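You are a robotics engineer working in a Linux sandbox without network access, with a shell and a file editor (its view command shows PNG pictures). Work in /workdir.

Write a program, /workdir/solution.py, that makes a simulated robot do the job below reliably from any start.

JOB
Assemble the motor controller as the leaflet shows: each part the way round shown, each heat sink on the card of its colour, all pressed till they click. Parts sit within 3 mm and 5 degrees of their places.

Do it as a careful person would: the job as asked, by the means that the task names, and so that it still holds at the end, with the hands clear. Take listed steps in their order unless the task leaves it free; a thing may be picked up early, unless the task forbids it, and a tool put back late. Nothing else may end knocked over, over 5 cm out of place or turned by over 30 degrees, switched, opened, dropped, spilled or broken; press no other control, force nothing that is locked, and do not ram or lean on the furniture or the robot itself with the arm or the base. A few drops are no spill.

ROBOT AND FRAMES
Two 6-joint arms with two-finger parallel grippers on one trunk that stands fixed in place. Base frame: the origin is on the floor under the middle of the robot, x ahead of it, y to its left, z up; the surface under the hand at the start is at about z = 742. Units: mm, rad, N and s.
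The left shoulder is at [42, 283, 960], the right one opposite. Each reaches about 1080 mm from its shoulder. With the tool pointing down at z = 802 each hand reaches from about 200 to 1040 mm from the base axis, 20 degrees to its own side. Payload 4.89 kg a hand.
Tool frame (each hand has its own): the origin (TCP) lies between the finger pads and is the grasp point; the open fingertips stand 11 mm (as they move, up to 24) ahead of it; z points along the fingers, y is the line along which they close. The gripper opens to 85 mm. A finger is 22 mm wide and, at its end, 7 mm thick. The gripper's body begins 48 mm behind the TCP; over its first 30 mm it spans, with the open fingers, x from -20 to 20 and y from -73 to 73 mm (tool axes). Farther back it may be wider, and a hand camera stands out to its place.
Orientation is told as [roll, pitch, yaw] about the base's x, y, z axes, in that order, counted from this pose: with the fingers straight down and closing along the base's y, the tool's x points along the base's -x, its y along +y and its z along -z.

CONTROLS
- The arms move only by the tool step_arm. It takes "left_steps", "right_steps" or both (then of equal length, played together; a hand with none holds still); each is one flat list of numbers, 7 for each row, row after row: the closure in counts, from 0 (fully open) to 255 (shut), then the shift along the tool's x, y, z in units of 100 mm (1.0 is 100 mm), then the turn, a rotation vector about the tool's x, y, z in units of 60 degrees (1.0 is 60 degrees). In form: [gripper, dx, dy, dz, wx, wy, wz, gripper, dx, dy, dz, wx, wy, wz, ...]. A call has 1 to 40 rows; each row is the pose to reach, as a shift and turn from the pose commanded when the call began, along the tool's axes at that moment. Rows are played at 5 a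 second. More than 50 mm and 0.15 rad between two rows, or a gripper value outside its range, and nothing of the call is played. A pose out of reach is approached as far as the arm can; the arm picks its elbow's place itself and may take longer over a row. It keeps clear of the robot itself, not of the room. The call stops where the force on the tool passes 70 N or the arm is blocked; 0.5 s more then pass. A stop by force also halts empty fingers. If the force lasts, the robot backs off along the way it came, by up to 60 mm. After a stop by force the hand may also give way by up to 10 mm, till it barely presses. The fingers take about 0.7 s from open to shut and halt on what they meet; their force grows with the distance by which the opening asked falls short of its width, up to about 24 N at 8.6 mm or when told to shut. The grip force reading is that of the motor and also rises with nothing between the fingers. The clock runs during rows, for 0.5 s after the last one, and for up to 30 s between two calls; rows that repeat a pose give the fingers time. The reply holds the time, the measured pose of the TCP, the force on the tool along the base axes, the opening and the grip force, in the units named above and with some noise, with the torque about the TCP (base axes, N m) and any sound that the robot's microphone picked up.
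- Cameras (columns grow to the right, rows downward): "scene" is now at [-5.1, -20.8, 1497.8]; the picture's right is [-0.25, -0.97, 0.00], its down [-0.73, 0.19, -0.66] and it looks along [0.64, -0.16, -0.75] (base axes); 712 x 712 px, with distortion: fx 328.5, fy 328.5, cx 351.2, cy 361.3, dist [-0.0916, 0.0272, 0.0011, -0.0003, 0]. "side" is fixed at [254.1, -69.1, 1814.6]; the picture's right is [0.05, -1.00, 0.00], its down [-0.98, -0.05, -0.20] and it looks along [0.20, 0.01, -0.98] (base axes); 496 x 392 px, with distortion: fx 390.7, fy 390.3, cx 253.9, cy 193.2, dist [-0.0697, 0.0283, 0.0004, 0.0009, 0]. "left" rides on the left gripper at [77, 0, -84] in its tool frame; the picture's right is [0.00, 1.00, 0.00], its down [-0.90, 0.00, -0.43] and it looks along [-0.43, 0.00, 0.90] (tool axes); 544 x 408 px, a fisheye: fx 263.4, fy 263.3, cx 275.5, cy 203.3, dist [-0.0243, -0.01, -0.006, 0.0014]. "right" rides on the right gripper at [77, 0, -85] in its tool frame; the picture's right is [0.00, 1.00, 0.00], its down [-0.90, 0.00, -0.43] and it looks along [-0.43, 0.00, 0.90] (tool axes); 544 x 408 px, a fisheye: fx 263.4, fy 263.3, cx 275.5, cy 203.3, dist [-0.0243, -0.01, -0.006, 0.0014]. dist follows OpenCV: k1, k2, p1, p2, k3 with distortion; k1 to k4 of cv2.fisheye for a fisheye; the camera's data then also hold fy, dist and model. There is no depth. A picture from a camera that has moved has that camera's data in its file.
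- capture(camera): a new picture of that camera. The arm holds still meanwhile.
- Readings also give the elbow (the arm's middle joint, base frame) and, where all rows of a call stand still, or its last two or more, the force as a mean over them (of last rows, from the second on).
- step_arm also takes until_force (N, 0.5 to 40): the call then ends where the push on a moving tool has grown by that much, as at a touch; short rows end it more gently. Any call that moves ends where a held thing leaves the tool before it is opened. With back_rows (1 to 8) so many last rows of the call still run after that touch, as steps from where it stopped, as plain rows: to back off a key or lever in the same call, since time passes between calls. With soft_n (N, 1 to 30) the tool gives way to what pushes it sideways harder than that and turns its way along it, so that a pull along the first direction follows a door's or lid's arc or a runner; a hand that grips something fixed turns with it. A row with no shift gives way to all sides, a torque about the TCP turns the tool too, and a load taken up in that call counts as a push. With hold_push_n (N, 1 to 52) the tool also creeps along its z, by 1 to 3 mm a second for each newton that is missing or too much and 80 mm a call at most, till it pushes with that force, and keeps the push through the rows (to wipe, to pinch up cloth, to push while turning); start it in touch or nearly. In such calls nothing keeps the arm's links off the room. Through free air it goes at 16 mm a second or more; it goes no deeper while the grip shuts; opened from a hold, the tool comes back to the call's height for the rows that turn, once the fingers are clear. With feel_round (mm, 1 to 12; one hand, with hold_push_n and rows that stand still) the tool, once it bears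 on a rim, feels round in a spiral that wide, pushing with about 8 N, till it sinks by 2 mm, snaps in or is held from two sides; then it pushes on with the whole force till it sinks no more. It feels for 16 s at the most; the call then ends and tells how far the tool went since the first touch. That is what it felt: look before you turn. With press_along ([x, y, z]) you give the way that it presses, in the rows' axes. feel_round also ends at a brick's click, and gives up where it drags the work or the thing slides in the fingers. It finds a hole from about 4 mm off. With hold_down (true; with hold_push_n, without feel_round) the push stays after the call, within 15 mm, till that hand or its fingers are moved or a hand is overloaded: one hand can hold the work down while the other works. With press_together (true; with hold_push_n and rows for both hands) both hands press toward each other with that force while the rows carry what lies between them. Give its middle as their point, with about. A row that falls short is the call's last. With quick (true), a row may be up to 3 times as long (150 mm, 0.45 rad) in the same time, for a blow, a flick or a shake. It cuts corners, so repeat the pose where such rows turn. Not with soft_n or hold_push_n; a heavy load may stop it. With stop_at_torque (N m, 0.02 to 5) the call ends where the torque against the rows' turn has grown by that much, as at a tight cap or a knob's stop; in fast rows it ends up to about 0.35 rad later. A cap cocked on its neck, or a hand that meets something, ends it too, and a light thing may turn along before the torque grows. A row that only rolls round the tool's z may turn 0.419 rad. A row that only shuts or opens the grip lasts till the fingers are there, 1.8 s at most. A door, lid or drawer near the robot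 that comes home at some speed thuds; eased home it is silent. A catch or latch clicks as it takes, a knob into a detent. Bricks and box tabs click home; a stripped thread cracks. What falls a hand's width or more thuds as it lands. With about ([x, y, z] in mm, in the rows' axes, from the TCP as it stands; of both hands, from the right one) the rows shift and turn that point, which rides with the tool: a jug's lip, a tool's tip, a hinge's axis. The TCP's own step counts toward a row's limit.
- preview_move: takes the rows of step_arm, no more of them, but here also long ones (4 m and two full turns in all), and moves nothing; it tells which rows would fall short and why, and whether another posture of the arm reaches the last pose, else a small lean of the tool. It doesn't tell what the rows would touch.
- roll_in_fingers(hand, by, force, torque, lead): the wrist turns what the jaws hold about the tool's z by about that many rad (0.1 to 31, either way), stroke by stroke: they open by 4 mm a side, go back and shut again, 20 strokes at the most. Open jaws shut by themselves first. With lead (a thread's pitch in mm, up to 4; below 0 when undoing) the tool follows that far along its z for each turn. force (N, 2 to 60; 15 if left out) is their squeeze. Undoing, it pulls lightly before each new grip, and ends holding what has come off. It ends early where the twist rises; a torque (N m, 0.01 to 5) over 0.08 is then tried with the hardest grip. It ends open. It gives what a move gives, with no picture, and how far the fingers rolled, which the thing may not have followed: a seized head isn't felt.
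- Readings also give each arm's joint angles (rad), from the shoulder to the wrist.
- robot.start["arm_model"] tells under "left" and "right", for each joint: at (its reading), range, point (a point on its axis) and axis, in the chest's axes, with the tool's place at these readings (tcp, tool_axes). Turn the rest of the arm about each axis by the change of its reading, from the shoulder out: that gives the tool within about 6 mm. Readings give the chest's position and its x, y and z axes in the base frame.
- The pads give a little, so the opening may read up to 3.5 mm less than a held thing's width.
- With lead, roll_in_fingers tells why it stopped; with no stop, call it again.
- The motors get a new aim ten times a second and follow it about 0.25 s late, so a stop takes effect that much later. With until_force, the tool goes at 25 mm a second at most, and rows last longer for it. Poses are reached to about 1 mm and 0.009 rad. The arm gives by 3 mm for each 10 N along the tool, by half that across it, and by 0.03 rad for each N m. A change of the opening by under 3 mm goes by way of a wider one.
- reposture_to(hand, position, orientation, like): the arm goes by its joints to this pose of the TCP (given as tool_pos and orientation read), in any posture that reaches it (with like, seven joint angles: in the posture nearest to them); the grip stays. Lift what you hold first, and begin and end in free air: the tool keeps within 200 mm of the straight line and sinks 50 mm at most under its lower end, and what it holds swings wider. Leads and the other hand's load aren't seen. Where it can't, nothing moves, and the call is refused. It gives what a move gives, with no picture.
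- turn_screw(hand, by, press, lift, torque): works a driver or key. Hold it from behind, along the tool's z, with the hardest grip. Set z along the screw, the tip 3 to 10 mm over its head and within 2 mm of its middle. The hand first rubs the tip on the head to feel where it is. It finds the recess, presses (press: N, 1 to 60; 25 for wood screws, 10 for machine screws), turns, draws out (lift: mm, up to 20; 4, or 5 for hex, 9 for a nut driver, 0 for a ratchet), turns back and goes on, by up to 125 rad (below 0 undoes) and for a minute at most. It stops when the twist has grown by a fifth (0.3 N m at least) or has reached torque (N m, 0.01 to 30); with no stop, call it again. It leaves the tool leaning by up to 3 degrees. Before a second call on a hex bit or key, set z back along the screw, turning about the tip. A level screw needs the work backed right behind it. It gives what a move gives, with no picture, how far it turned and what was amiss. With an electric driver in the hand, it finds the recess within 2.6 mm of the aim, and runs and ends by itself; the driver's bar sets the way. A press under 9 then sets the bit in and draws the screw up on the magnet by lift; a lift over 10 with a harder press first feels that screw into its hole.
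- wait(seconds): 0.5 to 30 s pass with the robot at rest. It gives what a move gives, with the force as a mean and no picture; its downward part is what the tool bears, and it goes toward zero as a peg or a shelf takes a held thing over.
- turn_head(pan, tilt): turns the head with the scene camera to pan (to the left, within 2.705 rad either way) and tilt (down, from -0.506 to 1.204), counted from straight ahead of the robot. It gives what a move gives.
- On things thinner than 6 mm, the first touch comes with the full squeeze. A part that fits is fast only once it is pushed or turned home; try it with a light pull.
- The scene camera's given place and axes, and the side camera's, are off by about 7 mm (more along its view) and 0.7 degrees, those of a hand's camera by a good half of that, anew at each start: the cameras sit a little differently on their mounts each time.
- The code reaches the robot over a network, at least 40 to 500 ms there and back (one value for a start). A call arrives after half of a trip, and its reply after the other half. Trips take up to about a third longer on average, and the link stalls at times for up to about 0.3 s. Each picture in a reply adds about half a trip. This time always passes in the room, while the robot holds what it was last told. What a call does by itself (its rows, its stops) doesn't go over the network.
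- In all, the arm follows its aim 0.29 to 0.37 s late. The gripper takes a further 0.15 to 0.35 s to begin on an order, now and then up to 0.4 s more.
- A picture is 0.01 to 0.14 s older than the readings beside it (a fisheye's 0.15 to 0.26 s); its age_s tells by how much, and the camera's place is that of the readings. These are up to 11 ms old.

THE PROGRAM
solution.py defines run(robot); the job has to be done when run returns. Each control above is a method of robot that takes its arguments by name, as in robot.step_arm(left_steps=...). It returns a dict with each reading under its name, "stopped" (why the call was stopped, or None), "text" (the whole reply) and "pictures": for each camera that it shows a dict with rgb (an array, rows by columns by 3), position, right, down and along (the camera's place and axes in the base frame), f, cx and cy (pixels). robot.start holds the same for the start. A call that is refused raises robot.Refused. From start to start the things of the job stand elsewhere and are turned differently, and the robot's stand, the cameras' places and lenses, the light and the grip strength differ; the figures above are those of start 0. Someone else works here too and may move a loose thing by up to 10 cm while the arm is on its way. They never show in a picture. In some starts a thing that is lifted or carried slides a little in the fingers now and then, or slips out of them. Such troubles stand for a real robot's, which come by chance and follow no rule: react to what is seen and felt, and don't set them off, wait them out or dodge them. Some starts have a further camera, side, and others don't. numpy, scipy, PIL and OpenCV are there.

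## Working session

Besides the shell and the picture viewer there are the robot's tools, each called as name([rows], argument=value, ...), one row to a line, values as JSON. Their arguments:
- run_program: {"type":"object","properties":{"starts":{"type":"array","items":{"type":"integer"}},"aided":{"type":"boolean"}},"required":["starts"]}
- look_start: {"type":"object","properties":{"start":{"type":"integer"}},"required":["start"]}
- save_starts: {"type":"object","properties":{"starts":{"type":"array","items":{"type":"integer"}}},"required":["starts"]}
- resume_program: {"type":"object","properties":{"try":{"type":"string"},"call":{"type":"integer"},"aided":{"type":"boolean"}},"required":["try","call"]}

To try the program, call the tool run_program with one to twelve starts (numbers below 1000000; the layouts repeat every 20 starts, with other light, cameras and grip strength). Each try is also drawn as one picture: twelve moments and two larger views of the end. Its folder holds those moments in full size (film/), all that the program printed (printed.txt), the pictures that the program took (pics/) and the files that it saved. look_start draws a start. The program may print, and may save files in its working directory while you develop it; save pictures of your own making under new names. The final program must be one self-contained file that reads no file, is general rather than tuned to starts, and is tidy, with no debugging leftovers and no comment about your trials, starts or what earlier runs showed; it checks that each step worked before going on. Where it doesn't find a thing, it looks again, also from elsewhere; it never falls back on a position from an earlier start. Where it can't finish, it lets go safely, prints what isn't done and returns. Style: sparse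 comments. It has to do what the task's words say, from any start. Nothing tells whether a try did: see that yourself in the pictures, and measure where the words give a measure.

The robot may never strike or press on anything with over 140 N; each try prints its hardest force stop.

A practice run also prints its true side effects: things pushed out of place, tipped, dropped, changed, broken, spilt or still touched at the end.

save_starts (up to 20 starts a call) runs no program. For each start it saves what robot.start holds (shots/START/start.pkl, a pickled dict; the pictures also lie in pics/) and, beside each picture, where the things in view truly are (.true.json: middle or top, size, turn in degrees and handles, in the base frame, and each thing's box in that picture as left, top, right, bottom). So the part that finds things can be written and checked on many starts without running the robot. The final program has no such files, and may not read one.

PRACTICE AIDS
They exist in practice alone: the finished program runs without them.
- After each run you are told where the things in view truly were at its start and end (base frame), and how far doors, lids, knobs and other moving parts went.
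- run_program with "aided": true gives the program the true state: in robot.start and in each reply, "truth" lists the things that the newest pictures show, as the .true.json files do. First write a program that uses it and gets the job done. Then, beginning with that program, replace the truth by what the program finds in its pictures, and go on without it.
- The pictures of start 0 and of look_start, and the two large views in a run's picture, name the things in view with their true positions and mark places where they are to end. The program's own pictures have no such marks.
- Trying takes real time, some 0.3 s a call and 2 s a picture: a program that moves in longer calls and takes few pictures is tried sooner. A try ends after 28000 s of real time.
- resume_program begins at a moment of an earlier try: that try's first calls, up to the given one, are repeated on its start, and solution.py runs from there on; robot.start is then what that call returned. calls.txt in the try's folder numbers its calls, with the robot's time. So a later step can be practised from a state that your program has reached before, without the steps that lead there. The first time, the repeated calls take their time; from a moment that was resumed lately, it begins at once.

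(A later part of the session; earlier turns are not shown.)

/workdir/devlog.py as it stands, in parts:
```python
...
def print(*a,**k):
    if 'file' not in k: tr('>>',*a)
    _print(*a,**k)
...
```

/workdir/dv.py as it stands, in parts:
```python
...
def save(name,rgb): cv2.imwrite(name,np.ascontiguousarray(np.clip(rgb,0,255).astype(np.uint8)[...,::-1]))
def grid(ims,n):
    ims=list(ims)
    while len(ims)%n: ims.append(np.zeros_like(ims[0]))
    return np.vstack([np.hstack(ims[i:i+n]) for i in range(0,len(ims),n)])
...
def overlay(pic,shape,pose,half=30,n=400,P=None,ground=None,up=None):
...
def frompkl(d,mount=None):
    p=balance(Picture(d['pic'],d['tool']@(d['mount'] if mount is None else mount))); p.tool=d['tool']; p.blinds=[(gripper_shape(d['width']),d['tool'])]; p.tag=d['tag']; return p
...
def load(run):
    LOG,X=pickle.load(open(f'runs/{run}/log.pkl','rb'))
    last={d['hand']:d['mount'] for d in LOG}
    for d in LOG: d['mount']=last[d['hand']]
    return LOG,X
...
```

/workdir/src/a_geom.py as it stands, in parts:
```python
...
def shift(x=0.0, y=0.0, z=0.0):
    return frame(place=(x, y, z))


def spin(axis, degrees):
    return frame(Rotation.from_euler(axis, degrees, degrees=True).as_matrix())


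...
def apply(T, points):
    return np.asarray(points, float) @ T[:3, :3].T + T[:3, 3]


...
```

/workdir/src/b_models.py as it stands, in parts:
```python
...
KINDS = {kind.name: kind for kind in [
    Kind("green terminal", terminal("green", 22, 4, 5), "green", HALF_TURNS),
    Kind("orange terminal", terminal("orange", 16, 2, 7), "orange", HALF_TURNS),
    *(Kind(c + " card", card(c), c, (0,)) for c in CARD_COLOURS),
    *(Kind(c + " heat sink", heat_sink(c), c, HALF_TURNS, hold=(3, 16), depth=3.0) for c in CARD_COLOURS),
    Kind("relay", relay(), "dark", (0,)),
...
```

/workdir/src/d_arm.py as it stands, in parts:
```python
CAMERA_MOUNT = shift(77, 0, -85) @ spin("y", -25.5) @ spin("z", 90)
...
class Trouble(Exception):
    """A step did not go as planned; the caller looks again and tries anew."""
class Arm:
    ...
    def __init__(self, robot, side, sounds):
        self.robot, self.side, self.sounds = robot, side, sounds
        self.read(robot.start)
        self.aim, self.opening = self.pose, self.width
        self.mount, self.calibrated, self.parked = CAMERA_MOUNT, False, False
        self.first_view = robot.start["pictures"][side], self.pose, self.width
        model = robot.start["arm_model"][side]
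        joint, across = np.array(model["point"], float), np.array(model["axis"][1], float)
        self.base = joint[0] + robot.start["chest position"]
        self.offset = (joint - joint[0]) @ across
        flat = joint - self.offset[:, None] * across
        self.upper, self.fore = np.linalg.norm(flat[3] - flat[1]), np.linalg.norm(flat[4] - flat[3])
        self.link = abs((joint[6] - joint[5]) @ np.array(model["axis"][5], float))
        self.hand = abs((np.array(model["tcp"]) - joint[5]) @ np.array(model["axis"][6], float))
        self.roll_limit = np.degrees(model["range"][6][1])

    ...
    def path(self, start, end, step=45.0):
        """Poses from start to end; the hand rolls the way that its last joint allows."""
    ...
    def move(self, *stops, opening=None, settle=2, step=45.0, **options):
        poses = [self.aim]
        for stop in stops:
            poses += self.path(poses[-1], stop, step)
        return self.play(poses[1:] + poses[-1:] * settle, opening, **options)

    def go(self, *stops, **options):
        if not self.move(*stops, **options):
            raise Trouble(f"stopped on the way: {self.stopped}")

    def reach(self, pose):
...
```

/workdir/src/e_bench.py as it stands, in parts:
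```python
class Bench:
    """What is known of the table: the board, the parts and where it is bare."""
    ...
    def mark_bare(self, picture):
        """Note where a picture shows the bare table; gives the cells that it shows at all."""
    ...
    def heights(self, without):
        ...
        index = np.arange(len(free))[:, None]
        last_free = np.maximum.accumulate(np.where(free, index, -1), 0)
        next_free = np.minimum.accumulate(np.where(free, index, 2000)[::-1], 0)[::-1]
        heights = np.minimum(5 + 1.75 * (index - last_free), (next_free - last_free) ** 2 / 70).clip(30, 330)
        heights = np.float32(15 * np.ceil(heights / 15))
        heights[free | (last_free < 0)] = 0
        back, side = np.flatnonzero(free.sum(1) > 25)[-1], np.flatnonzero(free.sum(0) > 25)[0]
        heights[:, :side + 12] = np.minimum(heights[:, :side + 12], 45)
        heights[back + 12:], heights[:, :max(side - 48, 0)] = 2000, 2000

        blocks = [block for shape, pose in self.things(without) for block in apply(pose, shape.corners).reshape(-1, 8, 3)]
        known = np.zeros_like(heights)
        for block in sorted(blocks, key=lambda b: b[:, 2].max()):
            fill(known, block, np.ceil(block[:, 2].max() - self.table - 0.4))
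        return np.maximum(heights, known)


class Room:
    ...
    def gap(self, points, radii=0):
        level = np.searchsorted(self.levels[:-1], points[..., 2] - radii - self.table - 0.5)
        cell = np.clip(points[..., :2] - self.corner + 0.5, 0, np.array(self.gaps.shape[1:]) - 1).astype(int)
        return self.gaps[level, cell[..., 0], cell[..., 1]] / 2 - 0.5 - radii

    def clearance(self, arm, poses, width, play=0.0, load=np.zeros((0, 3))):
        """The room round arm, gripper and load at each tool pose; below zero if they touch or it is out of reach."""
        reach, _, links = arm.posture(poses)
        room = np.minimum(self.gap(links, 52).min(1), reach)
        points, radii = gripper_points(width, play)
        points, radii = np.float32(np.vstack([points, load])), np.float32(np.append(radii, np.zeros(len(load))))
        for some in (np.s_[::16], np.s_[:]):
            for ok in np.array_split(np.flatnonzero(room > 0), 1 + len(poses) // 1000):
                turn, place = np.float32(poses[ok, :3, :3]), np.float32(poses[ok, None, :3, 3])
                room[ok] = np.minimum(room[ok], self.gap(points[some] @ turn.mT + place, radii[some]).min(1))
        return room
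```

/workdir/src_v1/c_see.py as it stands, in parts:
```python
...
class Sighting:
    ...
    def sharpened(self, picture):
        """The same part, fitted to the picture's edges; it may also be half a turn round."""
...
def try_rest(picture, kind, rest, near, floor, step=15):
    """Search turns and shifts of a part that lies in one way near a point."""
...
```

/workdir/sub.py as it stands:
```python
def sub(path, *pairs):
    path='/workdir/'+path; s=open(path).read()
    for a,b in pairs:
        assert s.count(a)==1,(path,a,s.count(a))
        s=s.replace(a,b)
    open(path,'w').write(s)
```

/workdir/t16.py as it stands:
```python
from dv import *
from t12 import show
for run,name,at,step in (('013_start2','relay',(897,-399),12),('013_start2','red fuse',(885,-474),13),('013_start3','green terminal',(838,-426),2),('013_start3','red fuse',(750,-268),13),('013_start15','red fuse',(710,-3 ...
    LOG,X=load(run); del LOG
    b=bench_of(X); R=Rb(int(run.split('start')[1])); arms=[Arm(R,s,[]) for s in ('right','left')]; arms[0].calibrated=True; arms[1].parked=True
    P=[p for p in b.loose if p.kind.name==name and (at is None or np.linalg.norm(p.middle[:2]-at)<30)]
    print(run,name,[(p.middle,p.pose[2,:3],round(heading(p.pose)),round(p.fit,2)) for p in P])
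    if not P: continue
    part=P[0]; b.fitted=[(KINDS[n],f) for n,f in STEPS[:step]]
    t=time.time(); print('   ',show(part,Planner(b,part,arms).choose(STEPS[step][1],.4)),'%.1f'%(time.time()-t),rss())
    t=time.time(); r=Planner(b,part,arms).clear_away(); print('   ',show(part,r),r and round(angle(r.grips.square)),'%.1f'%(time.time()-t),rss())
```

run_program(starts=[6,15], aided=true)

```text
start 6: the program ran to its end; ended at 133 s after 104 calls; force stops 0; side effects: none; picture: runs/015_start6/film.png
truly, at the start (base frame, mm): red driver card middle [720.0, -85.0, 750.0], turned -129.0 degrees; red heat sink middle [802.0, 93.0, 750.0], turned -18.0 degrees; purple driver card middle [496.0, 69.0, 750.0], turned 130.0 degrees; purple heat sink middle [641.0, 123.0, 750.0], turned -154.0 degrees; blue driver card middle [634.0, 53.0, 750.0], turned 68.0 degrees; blue heat sink middle [394.0, -156.0, 750.0], turned 121.0 degrees; green terminal block middle [684.0, -237.0, 752.0], turned -31.0 degrees; green terminal block middle [365.0, -332.0, 752.0], turned 138.0 degrees; green terminal block middle [693.0, -286.0, 752.0], turned -126.0 degrees; orange terminal block middle [557.0, -538.0, 752.0], turned 117.0 degrees; black relay middle [511.0, -481.0, 756.0], turned -107.0 degrees; black relay middle [444.0, -321.0, 756.0], turned 52.0 degrees; black relay middle [738.0, -265.0, 756.0], turned 39.0 degrees; red blade fuse middle [700.0, -506.0, 744.0], turned -48.0 degrees; yellow blade fuse middle [743.0, -201.0, 744.0], turned 29.0 degrees; processor module middle [511.0, -321.0, 749.0], turned -93.0 degrees
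truly, at the end (base frame, mm): red driver card middle [720.0, -85.0, 750.0], turned -129.0 degrees; red heat sink middle [802.0, 93.0, 750.0], turned -18.0 degrees; purple driver card middle [496.0, 69.0, 750.0], turned 130.0 degrees; purple heat sink middle [641.0, 123.0, 750.0], turned -154.0 degrees; blue driver card middle [634.0, 53.0, 750.0], turned 68.0 degrees; blue heat sink middle [394.0, -156.0, 750.0], turned 121.0 degrees; green terminal block middle [684.0, -237.0, 752.0], turned -31.0 degrees; green terminal block middle [365.0, -332.0, 752.0], turned 138.0 degrees; green terminal block middle [693.0, -286.0, 752.0], turned -126.0 degrees; orange terminal block middle [557.0, -538.0, 752.0], turned 117.0 degrees; black relay middle [511.0, -481.0, 756.0], turned -107.0 degrees; black relay middle [444.0, -321.0, 756.0], turned 52.0 degrees; black relay middle [738.0, -265.0, 756.0], turned 39.0 degrees; red blade fuse middle [700.0, -506.0, 744.0], turned -48.0 degrees; yellow blade fuse middle [743.0, -201.0, 744.0], turned 29.0 degrees; processor module middle [511.0, -321.0, 749.0], turned -93.0 degrees
640 0 0 16 None [ 639.6 -444.8  930. ] -448.0 links y [-444.8 -444.8 -444.8 -444.8 -417.6 -412.1 -559.  -539.8 -526.9 -514.  -496.8 -475.3 -453.9] outer [ 508.8 -539.8 1172. ]
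850 0 0 9 None [ 850.4 -434.2 1000.2] -440.0 links y [-434.2 -434.2 -434.2 -434.2 -415.5 -411.8 -559.9 -540.2 -530.3 -520.4 -507.1 -490.6 -474. ] outer [ 728.4 -540.2 1242.2]
420 0 0 30 None [ 422.1 -481.2  930.4] -484.0 links y [-480.9 -480.8 -480.7 -480.7 -429.4 -419.1 -555.5 -538.3 -513.3 -488.4 -455.  -413.4 -371.8] outer [ 271.1 -538.3 1172.3]
320 315 30 12 None [ 320.6 -389.4  929. ] -392.0 links y [-439.2 -456.7 -474.3 -481.3 -429.1 -420.  -554.7 -537.6 -511.5 -485.4 -450.6 -407.1 -363.7] outer [ 266.9 -537.6 1187.5]
640 90 20 20 None [ 641.3 -528.1  929.2] -534.0 links y [-479.3 -462.1 -444.9 -438.  -417.8 -412.4 -559.3 -540.  -527.7 -515.3 -498.9 -478.3 -457.7] outer [ 509.8 -540.  1146. ]

start 15: the program ran to its end; ended at 240 s after 188 calls; force stops 0; side effects: none; picture: runs/015_start15/film.png
truly, at the start (base frame, mm): red driver card middle [803.0, 137.0, 750.0], turned 112.0 degrees; red heat sink middle [446.0, -142.0, 750.0], turned 5.0 degrees; purple driver card middle [679.0, 6.0, 750.0], turned 146.0 degrees; purple heat sink middle [575.0, -4.0, 750.0], turned 67.0 degrees; blue driver card middle [547.0, 79.0, 750.0], turned -152.0 degrees; blue heat sink middle [734.0, 82.0, 750.0], turned 63.0 degrees; green terminal block middle [614.0, -381.0, 752.0], turned 57.0 degrees; green terminal block middle [652.0, -447.0, 752.0], turned -6.0 degrees; green terminal block middle [537.0, -161.0, 752.0], turned 40.0 degrees; orange terminal block middle [713.0, -447.0, 752.0], turned -95.0 degrees; black relay middle [571.0, -110.0, 756.0], turned -163.0 degrees; black relay middle [834.0, -180.0, 756.0], turned 4.0 degrees; black relay middle [639.0, -545.0, 756.0], turned 25.0 degrees; red blade fuse middle [710.0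, -332.0, 748.0], turned -2.0 degrees; yellow blade fuse middle [802.0, -512.0, 744.0], turned -143.0 degrees; processor module middle [898.0, 67.0, 749.0], turned -134.0 degrees
truly, at the end (base frame, mm): red driver card middle [803.0, 137.0, 750.0], turned 112.0 degrees; red heat sink middle [446.0, -142.0, 750.0], turned 5.0 degrees; purple driver card middle [679.0, 6.0, 750.0], turned 146.0 degrees; purple heat sink middle [575.0, -4.0, 750.0], turned 67.0 degrees; blue driver card middle [547.0, 79.0, 750.0], turned -152.0 degrees; blue heat sink middle [734.0, 82.0, 750.0], turned 63.0 degrees; green terminal block middle [614.0, -381.0, 752.0], turned 57.0 degrees; green terminal block middle [652.0, -447.0, 752.0], turned -6.0 degrees; green terminal block middle [537.0, -161.0, 752.0], turned 40.0 degrees; orange terminal block middle [713.0, -447.0, 752.0], turned -95.0 degrees; black relay middle [571.0, -110.0, 756.0], turned -163.0 degrees; black relay middle [834.0, -180.0, 756.0], turned 4.0 degrees; black relay middle [639.0, -545.0, 756.0], turned 25.0 degrees; red blade fuse middle [710.0, -332.0, 748.0], turned -2.0 degrees; yellow blade fuse middle [802.0, -512.0, 744.0], turned -143.0 degrees; processor module middle [898.0, 67.0, 749.0], turned -134.0 degrees
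640 0 0 32 None [ 639.4 -508.4  930. ] -512.0 links y [-508.4 -508.4 -508.4 -508.4 -471.2 -463.7 -607.6 -589.  -570.9 -552.8 -528.6 -498.4 -468.3] outer [ 499.8 -589.  1172.3]
850 0 0 23 None [ 849.7 -492.7  999.8] -496.0 links y [-492.7 -492.7 -492.7 -492.7 -466.9 -461.7 -608.9 -589.5 -575.4 -561.2 -542.3 -518.8 -495.2] outer [ 720.3 -589.5 1241.9]
420 0 0 50 stopped in row 2 (right hand): the arm was blocked (forearm on something outside); the commanded pose is now the measured one [ 418.3 -547.9  928.8] -564.0 links y [-547.6 -547.5 -547.4 -547.4 -483.  -470.1 -595.4 -580.1 -548.7 -517.3 -475.4 -423.1 -370.8] outer [ 260.8 -580.1 1171. ]
320 315 30 31 None [ 319.2 -464.6  930.7] -468.0 links y [-514.5 -532.1 -549.7 -556.7 -491.7 -480.2 -601.1 -586.2 -552.3 -518.5 -473.3 -416.9 -360.4] outer [ 255.5 -586.2 1190.3]
640 90 20 35 None [ 639.6 -590.8  930.6] -594.0 links y [-542.5 -525.5 -508.5 -501.7 -471.5 -464.2 -608.  -589.4 -572.  -554.7 -531.5 -502.6 -473.7] outer [ 500.7 -589.4 1145. ]
```

```bash
cd /workdir && python - <<'E'
from sub import sub
sub('src/e_bench.py',("max(side - 48, 0)","max(side - 26, 0)"),("self.gap(links, 52)","self.gap(links, arm.girth)"))
sub('src/d_arm.py',('''        if not self.move(*stops, **options):
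            raise Trouble(f"stopped on the way: {self.stopped}")
''','''        """Move through free air; a blocked arm backs off and keeps a wider berth from then on."""
        start = self.aim
        if not self.move(*stops, **options):
            trouble = Trouble(f"stopped on the way: {self.stopped}")
            if "blocked" in self.stopped:
                self.girth += 6
                self.move(*self.path(self.aim, start)[:2])
            raise trouble
'''),("self.mount, self.calibrated, self.parked = CAMERA_MOUNT, False, False","self.mount, self.calibrated, self.parked, self.girth = CAMERA_MOUNT, False, False, 52"))
E
python t16.py; sh tv.sh 014_start4 "===== yellow" 200 190 | grep -v "search\|suspects right" | head -70
```

```text
013_start2 relay [(array([ 896.46, -399.45,  756.48]), array([0., 0., 1.]), -55, np.float64(0.88))]
    right direct sc 2.08 w 22 lean 0/0 tip [ 0.  0. 11.] 0.7 209
    right table [495.5 -49.5] sc 3.15 w 24 lean 0/0 tip [0.   0.   3.05] 0 2.1 209
013_start2 red fuse [(array([ 884.74, -474.01,  744.5 ]), array([0.  , 1.  , 0.05]), -55, np.float64(0.94))]
    right table [495.5  -40.01] sc 1.44 w 26 lean 16/16 tip [ 5.51  1.55 11.29] 5.2 226
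    right table [495.5  -40.01] sc 1.44 w 26 lean 16/16 tip [ 5.51  1.55 11.29] 18 0.7 251
013_start3 green terminal [(array([ 835.95, -424.77,  752.64]), array([0., 0., 1.]), 15, np.float64(0.71))]
    right direct sc 1.56 w 22 lean 8/8 tip [-0.   -3.37 11.92] 0.7 276
    right table [395.5 -49.5] sc 2.22 w 29 lean 23/23 tip [-0.54 -2.64 12.21] 18 1.6 276
013_start3 red fuse [(array([ 749.68, -267.65,  744.16]), array([0.  , 1.  , 0.05]), 0, np.float64(0.95))]
    right table [466.01  60.5 ] sc 1.90 w 18 lean 2/2 tip [-0.   -1.   12.61] 6.3 276
    right table [395.5  -40.01] sc 2.55 w 21 lean 3/3 tip [-0.  -1.   9.5] 0 0.9 276
013_start15 red fuse [(array([ 709.44, -335.85,  744.09]), array([0.  , 1.  , 0.06]), 179, np.float64(0.81))]
    right table [556.01  10.5 ] sc 0.71 w 18 lean 33/33 tip [ 0.    2.73 13.43] 4.7 276
    right table [495.5  -40.01] sc 2.02 w 21 lean 12/12 tip [0.   0.4  0.29] 0 0.9 276
013_start4 red heat sink [(array([494.8 ,  13.74, 757.29]), array([ 1., -0.,  0.]), 95, np.float64(0.94)), (array([ 805.23, -329.23,  750.29]), array([ 0.,  0., -1.]), -180, np.float64(0.62))]
    right table [495.5 -49.5] sc 2.72 w 20 lean 52/38 tip [-5.42  0.    7.36] 1.5 276
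    right table [503.5 -49.5] sc 2.85 w 22 lean 0/0 tip [-12.  -0.   8.] 0 4.4 276
1064 #443 ===== yellow fuse (98, -12, 2.6) cpu 289 477
1064 #443 plan [ 660.9 -505.9 744.1] fit 0.95 e 0.50 d 355 up 0.05 yaw 45 right table [486. 10.5] sc 1.44 w 18 lean 23/23 tip [-0. 0.8 17.7]
1073 #446 pic 94 approach right 
1073 #446 plan [ 661.5 -506. 744.1] fit 0.96 e 0.67 d 186 up 0.06 yaw 36 right table [488.8 17.2] sc 1.60 w 18 lean 18/18 tip [-0. 0.1 16.8]
1088 #451 picked w 18.3
1096 #455 unti=2 [495.9 11. 768.6] F [ 0.9 -1. 0.9] w 18.3 touch 
1103 #460 pic 95 look_about right 
1103 #460 plan [496.5 10. 744.1] fit 0.92 e 0.88 d 190 up 0.05 yaw 46 right direct sc 0.44 w 18 lean 62/25 tip [-0. 6.3 9.7]
1111 #463 pic 96 approach right 
1111 #463 >> TROUBLE the yellow fuse is not where it was seen
1135 #474 plan [496.4 10.1 744.1] fit 0.82 e 0.50 d 288 up 0.05 yaw 45 right direct sc 0.44 w 18 lean 62/25 tip [-0. 6.3 9.7]
1145 #477 pic 102 approach right 
1145 #477 >> TROUBLE the yellow fuse is not where it was seen
1177 #490 clear_away None
1177 #490 plan [714.2 285.6 744.1] fit 0.78 e 0.50 d 350 up 0.05 yaw 85 None
1189 #492 pic 109 <genexpr> right 
1189 #492 >> TROUBLE no room to grip the yellow fuse
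1189 #492 plan [717.6 277. 744.1] fit 0.73 e 0.50 d 227 up 0.05 yaw -171 right table [418.8 -42.8] sc 1.46 w 18 lean 23/23 tip [-0. 0.8 17.7]
1201 #494 pic 110 approach right 
1201 #494 >> TROUBLE the yellow fuse is not where it was seen
1278 #511 plan [497.4 10.1 744.1] fit 0.82 e 0.50 d 332 up 0.05 yaw 45 right direct sc 0.43 w 18 lean 62/25 tip [0. 6.3 9.7]
1284 #513 pic 117 look_about right 
1284 #513 plan [497.4 10.2 744.1] fit 0.84 e 0.81 d 239 up 0.06 yaw 45 right direct sc 0.43 w 18 lean 62/25 tip [-0. 6.3 9.7]
1291 #515 pic 118 look_about right 
1291 #515 >> TROUBLE the yellow fuse is not where it was seen
1298 #517 plan [659.7 270.4 744.1] fit 0.60 e 0.50 d 318 up 0.05 yaw -140 right table [425.5 -59. ] sc 0.10 w 18 lean 53/53 tip [-0. 5. 13.]
1307 #519 pic 120 look_about right 
1307 #519 >> TROUBLE the yellow fuse is not where it was seen
1502 #586 suspects yellow fuse [array([733.5, -29.5, 757.1])]
1513 #588 pic 152 examine right 
1518 #590 pic 153 examine right 
1523 #592 pic 154 examine right 
1529 #594 pic 155 examine right 
1529 #594 stray [731.5 -31.5 757.1] [732.6 -32.5 755.2] [-1. 0.1 0. ] fit -0.76
1634 #625 plan [722.2 282.1 744.1] fit 0.81 e 0.50 d 363 up 0.05 yaw -135 left table [432.2 -56.2] sc 1.50 w 18 lean 3/3 tip [-0. -1. 12.7]
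1656 #628 pic 170 approach left 
1656 #628 >> TROUBLE the yellow fuse is not where it was seen
1769 #663 plan [497.2 9.7 744.1] fit 0.96 e 0.50 d 285 up 0.05 yaw 45 right direct sc 0.28 w 18 lean 62/25 tip [0. 6.3 9.7]
1784 #666 pic 187 look_about right 
1784 #666 plan [496.1 10.1 744.1] fit 0.96 e 0.79 d 225 up 0.06 yaw 45 right direct sc 0.43 w 18 lean 62/25 tip [-0. 6.3 9.7]
1799 #671 >> TROUBLE a finger met something over the yellow fuse
1799 #671 plan [496.1 10.1 744.1] fit 0.96 e 0.79 d 225 up 0.06 yaw 45 right direct sc 0.45 w 18 lean 62/25 tip [-0. 6.3 9.7]
1805 #675 pic 188 approach right 
1805 #675 plan [496.6 9.4 744.2] fit 0.70 e 0.87 d 200 up 0.05 yaw 44 right direct sc 0.45 w 18 lean 62/25 tip [-0. 6.3 9.7]
1818 #681 >> TROUBLE a finger met something over the yellow fuse
1818 #681 plan [719.5 280.7 744.1] fit 0.79 e 0.50 d 288 up 0.05 yaw -145 left table [416. -49.5] sc 1.52 w 18 lean 3/3 tip [ 0. -1. 12.7]
1831 #685 pic 189 approach left 
1831 #685 plan [718.9 280.7 744.1] fit 0.60 e 0.31 d 199 up 0.05 yaw -59 left table [416. -49.5] sc 1.51 w 18 lean 2/2 tip [-0. -1. 12.6]
1854 #687 pic 190 approach left 
1854 #687 plan [719.1 277.4 744.1] fit 0.66 e 0.38 d 199 up 0.05 yaw -154 left table [416. -49.5] sc 1.43 w 18 lean 8/8 tip [ 0. -0.9 13.8]
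1877 #689 pic 191 approach left 
1877 #689 >> TROUBLE the yellow fuse is not where it was seen
1877 #689 plan [496.6 9.4 744.2] fit 0.70 e 0.87 d 200 up 0.05 yaw 44 right direct sc 0.28 w 18 lean 62/25 tip [-0. 6.3 9.7]
1898 #693 pic 192 approach right 
1898 #693 plan [496.7 9.8 744.2] fit 0.68 e 0.98 d 201 up 0.05 yaw 44 right direct sc 0.45 w 18 lean 62/25 tip [0. 6.3 9.7]
1912 #699 >> TROUBLE a finger met something over the yellow fuse
1912 #699 plan [496.7 9.8 744.2] fit 0.68 e 0.98 d 201 up 0.05 yaw 44 right direct sc 0.45 w 18 lean 62/25 tip [0. 6.3 9.7]
1918 #703 pic 193 approach right 
1918 #703 plan [496.8 10.1 744.2] fit 0.72 e 0.83 d 200 up 0.05 yaw 44 right direct sc 0.45 w 18 lean 62/25 tip [0. 6.3 9.7]
1935 #711 >> TROUBLE a finger met something over the yellow fuse
1935 #711 plan [496.8 10.1 744.2] fit 0.72 e 0.83 d 200 up 0.05 yaw 44 right direct sc 0.45 w 18 lean 62/25 tip [0. 6.3 9.7]
1941 #715 pic 194 approach right 
1941 #715 plan [496.8 9.7 744.2] fit 0.62 e 0.90 d 199 up 0.05 yaw 44 right direct sc 0.45 w 18 lean 62/25 tip [-0. 6.3 9.7]
1955 #721 >> TROUBLE a finger met something over the yellow fuse
1955 #721 >> Stopped: a finger met something over the yellow fuse. Not fitted: yellow fuse, display, processor, knob, knob.
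1960 #723 end cpu 667
```

```bash
cd /workdir && grep -B3 "finger met" runs/014_start4/trace.txt | grep "unti\|reach" | cut -c1-150; cat > t23.py <<'E'
from dv import *
LOG,X=load('014_start4'); k=KINDS['yellow fuse']; ims=[]
pose=shift(496.5,10,742.1)@spin('z',46)@k.rests[0]
for i in (95,96,102,118,188,193):
    d=LOG[i]; p=frompkl(d); b=Bench(X['board']); b.mark_bare(p)
    s=try_rest(p,k,k.rests[0],apply(pose,k.shape.centre),742.1); s2=s.sharpened(p); print(i,d['width'],s.middle,'fit %.2f share %.2f -> %.2f e %.2f'%(s.fit,s.share,s2.fit,s2.edges),s.distance,[t['centre'] for t in d['truth'] if 'yellow' in t['name']])
    ims.append(np.vstack([cv2.resize(p.rgb,(400,300)),overlay(p,k.shape,s2.pose,40,400)]))
save('v.png',grid(ims,3))
E
python t23.py
```

```text
1796 #669   reach [511.2  -5.  798. ] err [-0.4  0.3  0.3] [-0.2 -0.1  0.2]
1798 #670    unti=5 [511.3  -4.6 770.8] F [-0.5  0.9  1. ] w 30.5  touch 
1814 #679   reach [511.5  -5.8 798. ] err [ 0.1 -0.2  0.4] [0.3 0.1 0.2]
1816 #680    unti=5 [511.2  -4.9 771.5] F [ 0.   0.4 -0.8] w 31.0  touch 
1908 #697   reach [511.4  -5.6 797.9] err [0.3 0.1 0.1] [-0.1  0.1  0.1]
1910 #698    unti=5 [512.1  -5.4 770.7] F [0.8 0.5 0.2] w 31.1  touch 
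1931 #709   reach [511.6  -5.2 797.9] err [0.3 0.5 0.1] [-0.1  0.  -0.2]
1933 #710    unti=5 [512.   -4.9 771. ] F [-0.9  0.  -0.1] w 31.7  touch 
1952 #719   reach [511.7  -5.5 798. ] err [-0.2  0.2 -0.4] [-0.1  0.   0.1]
1954 #720    unti=5 [511.7  -5.3 771.5] F [-0.1 -0.1  0.7] w 31.7  touch 
95 30.3 [496.5   10.   744.17] fit 0.92 share 1.00 -> 0.92 e 0.88 189.6328085081594 [[497.0, 10.0, 744.0]]
96 44.9 [497.06   9.44 744.17] fit 0.38 share 1.00 -> 0.41 e 0.96 199.34529645406207 [[497.0, 10.0, 744.0]]
102 45.1 [496.5   10.   744.17] fit 0.61 share 1.00 -> 0.62 e 0.93 189.95489804213383 [[497.0, 10.0, 744.0]]
118 30.5 [496.5   10.   744.17] fit 0.68 share 1.00 -> 0.68 e 0.76 244.8774890267925 [[497.0, 10.0, 744.0]]
188 45.2 [496.57   8.96 744.17] fit 0.70 share 1.00 -> 0.71 e 0.87 199.44209313556854 [[497.0, 10.0, 744.0]]
193 45.1 [496.5   10.   744.17] fit 0.72 share 1.00 -> 0.71 e 0.83 200.41518611429714 [[497.0, 10.0, 744.0]]
```

View /workdir/v.png

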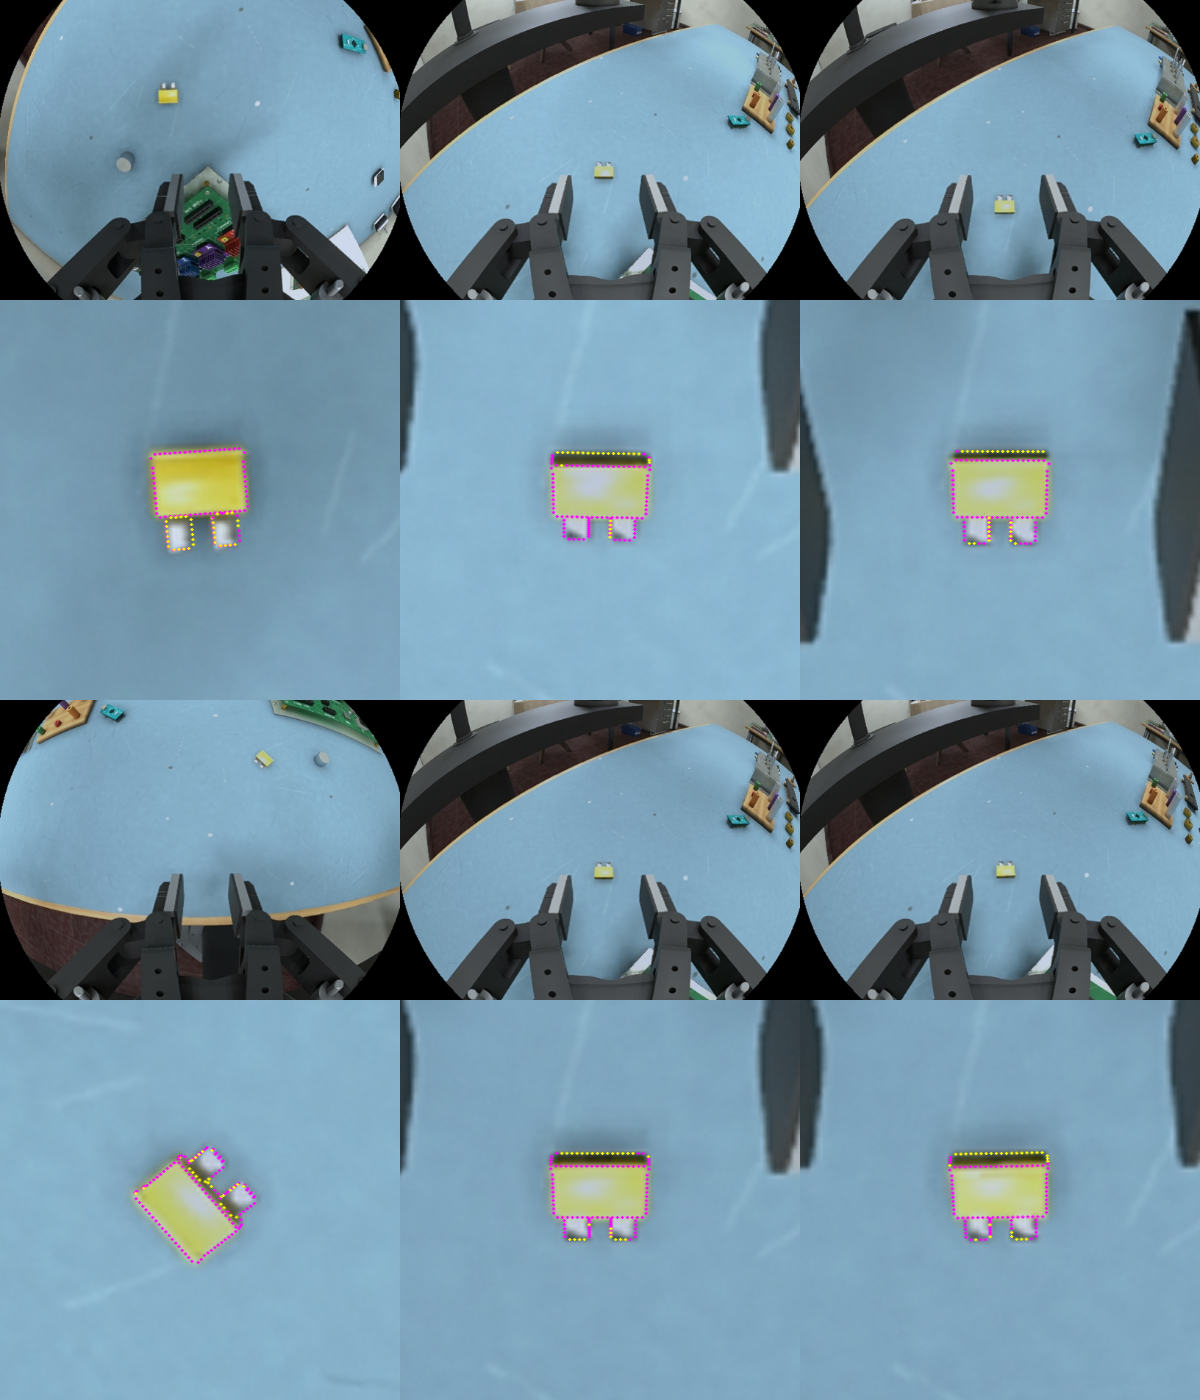

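```bash
cd /workdir; ls; wc -l src/*.py devlog.py; cat mk.sh
```

```text
ba.py
cal.pkl
cal0.pkl
devlog.py
dv.py
exp.py
fake.py
fitboard.py
fitparts.py
lib.py
log.pkl
mk.sh
mot.py
mot2.py
pics
probe.py
r11.pkl
runs
shots
sight.pkl
solution.py
src
src_v1
start0
sub.py
surv.pkl
t1.py
t10.py
t11.py
t12.py
t13.py
t14.py
t15.py
t16.py
t17.py
t18.py
t19.py
t2.py
t20.py
t21.py
t22.py
t23.py
t3.py
t4.py
t5.py
t6.py
t7.py
t8.py
t9.py
trace.txt
tv.sh
v
v.png
  283 src/a_geom.py
  187 src/b_models.py
  227 src/c_see.py
  131 src/d_arm.py
  151 src/e_bench.py
  104 src/e_stray.py
  148 src/f_plan.py
  458 src/g_job.py
   72 devlog.py
 1761 total
cd /workdir; cat src/[a-y]_*.py devlog.py > solution.py; python -m pyflakes solution.py 2>/dev/null | head
```

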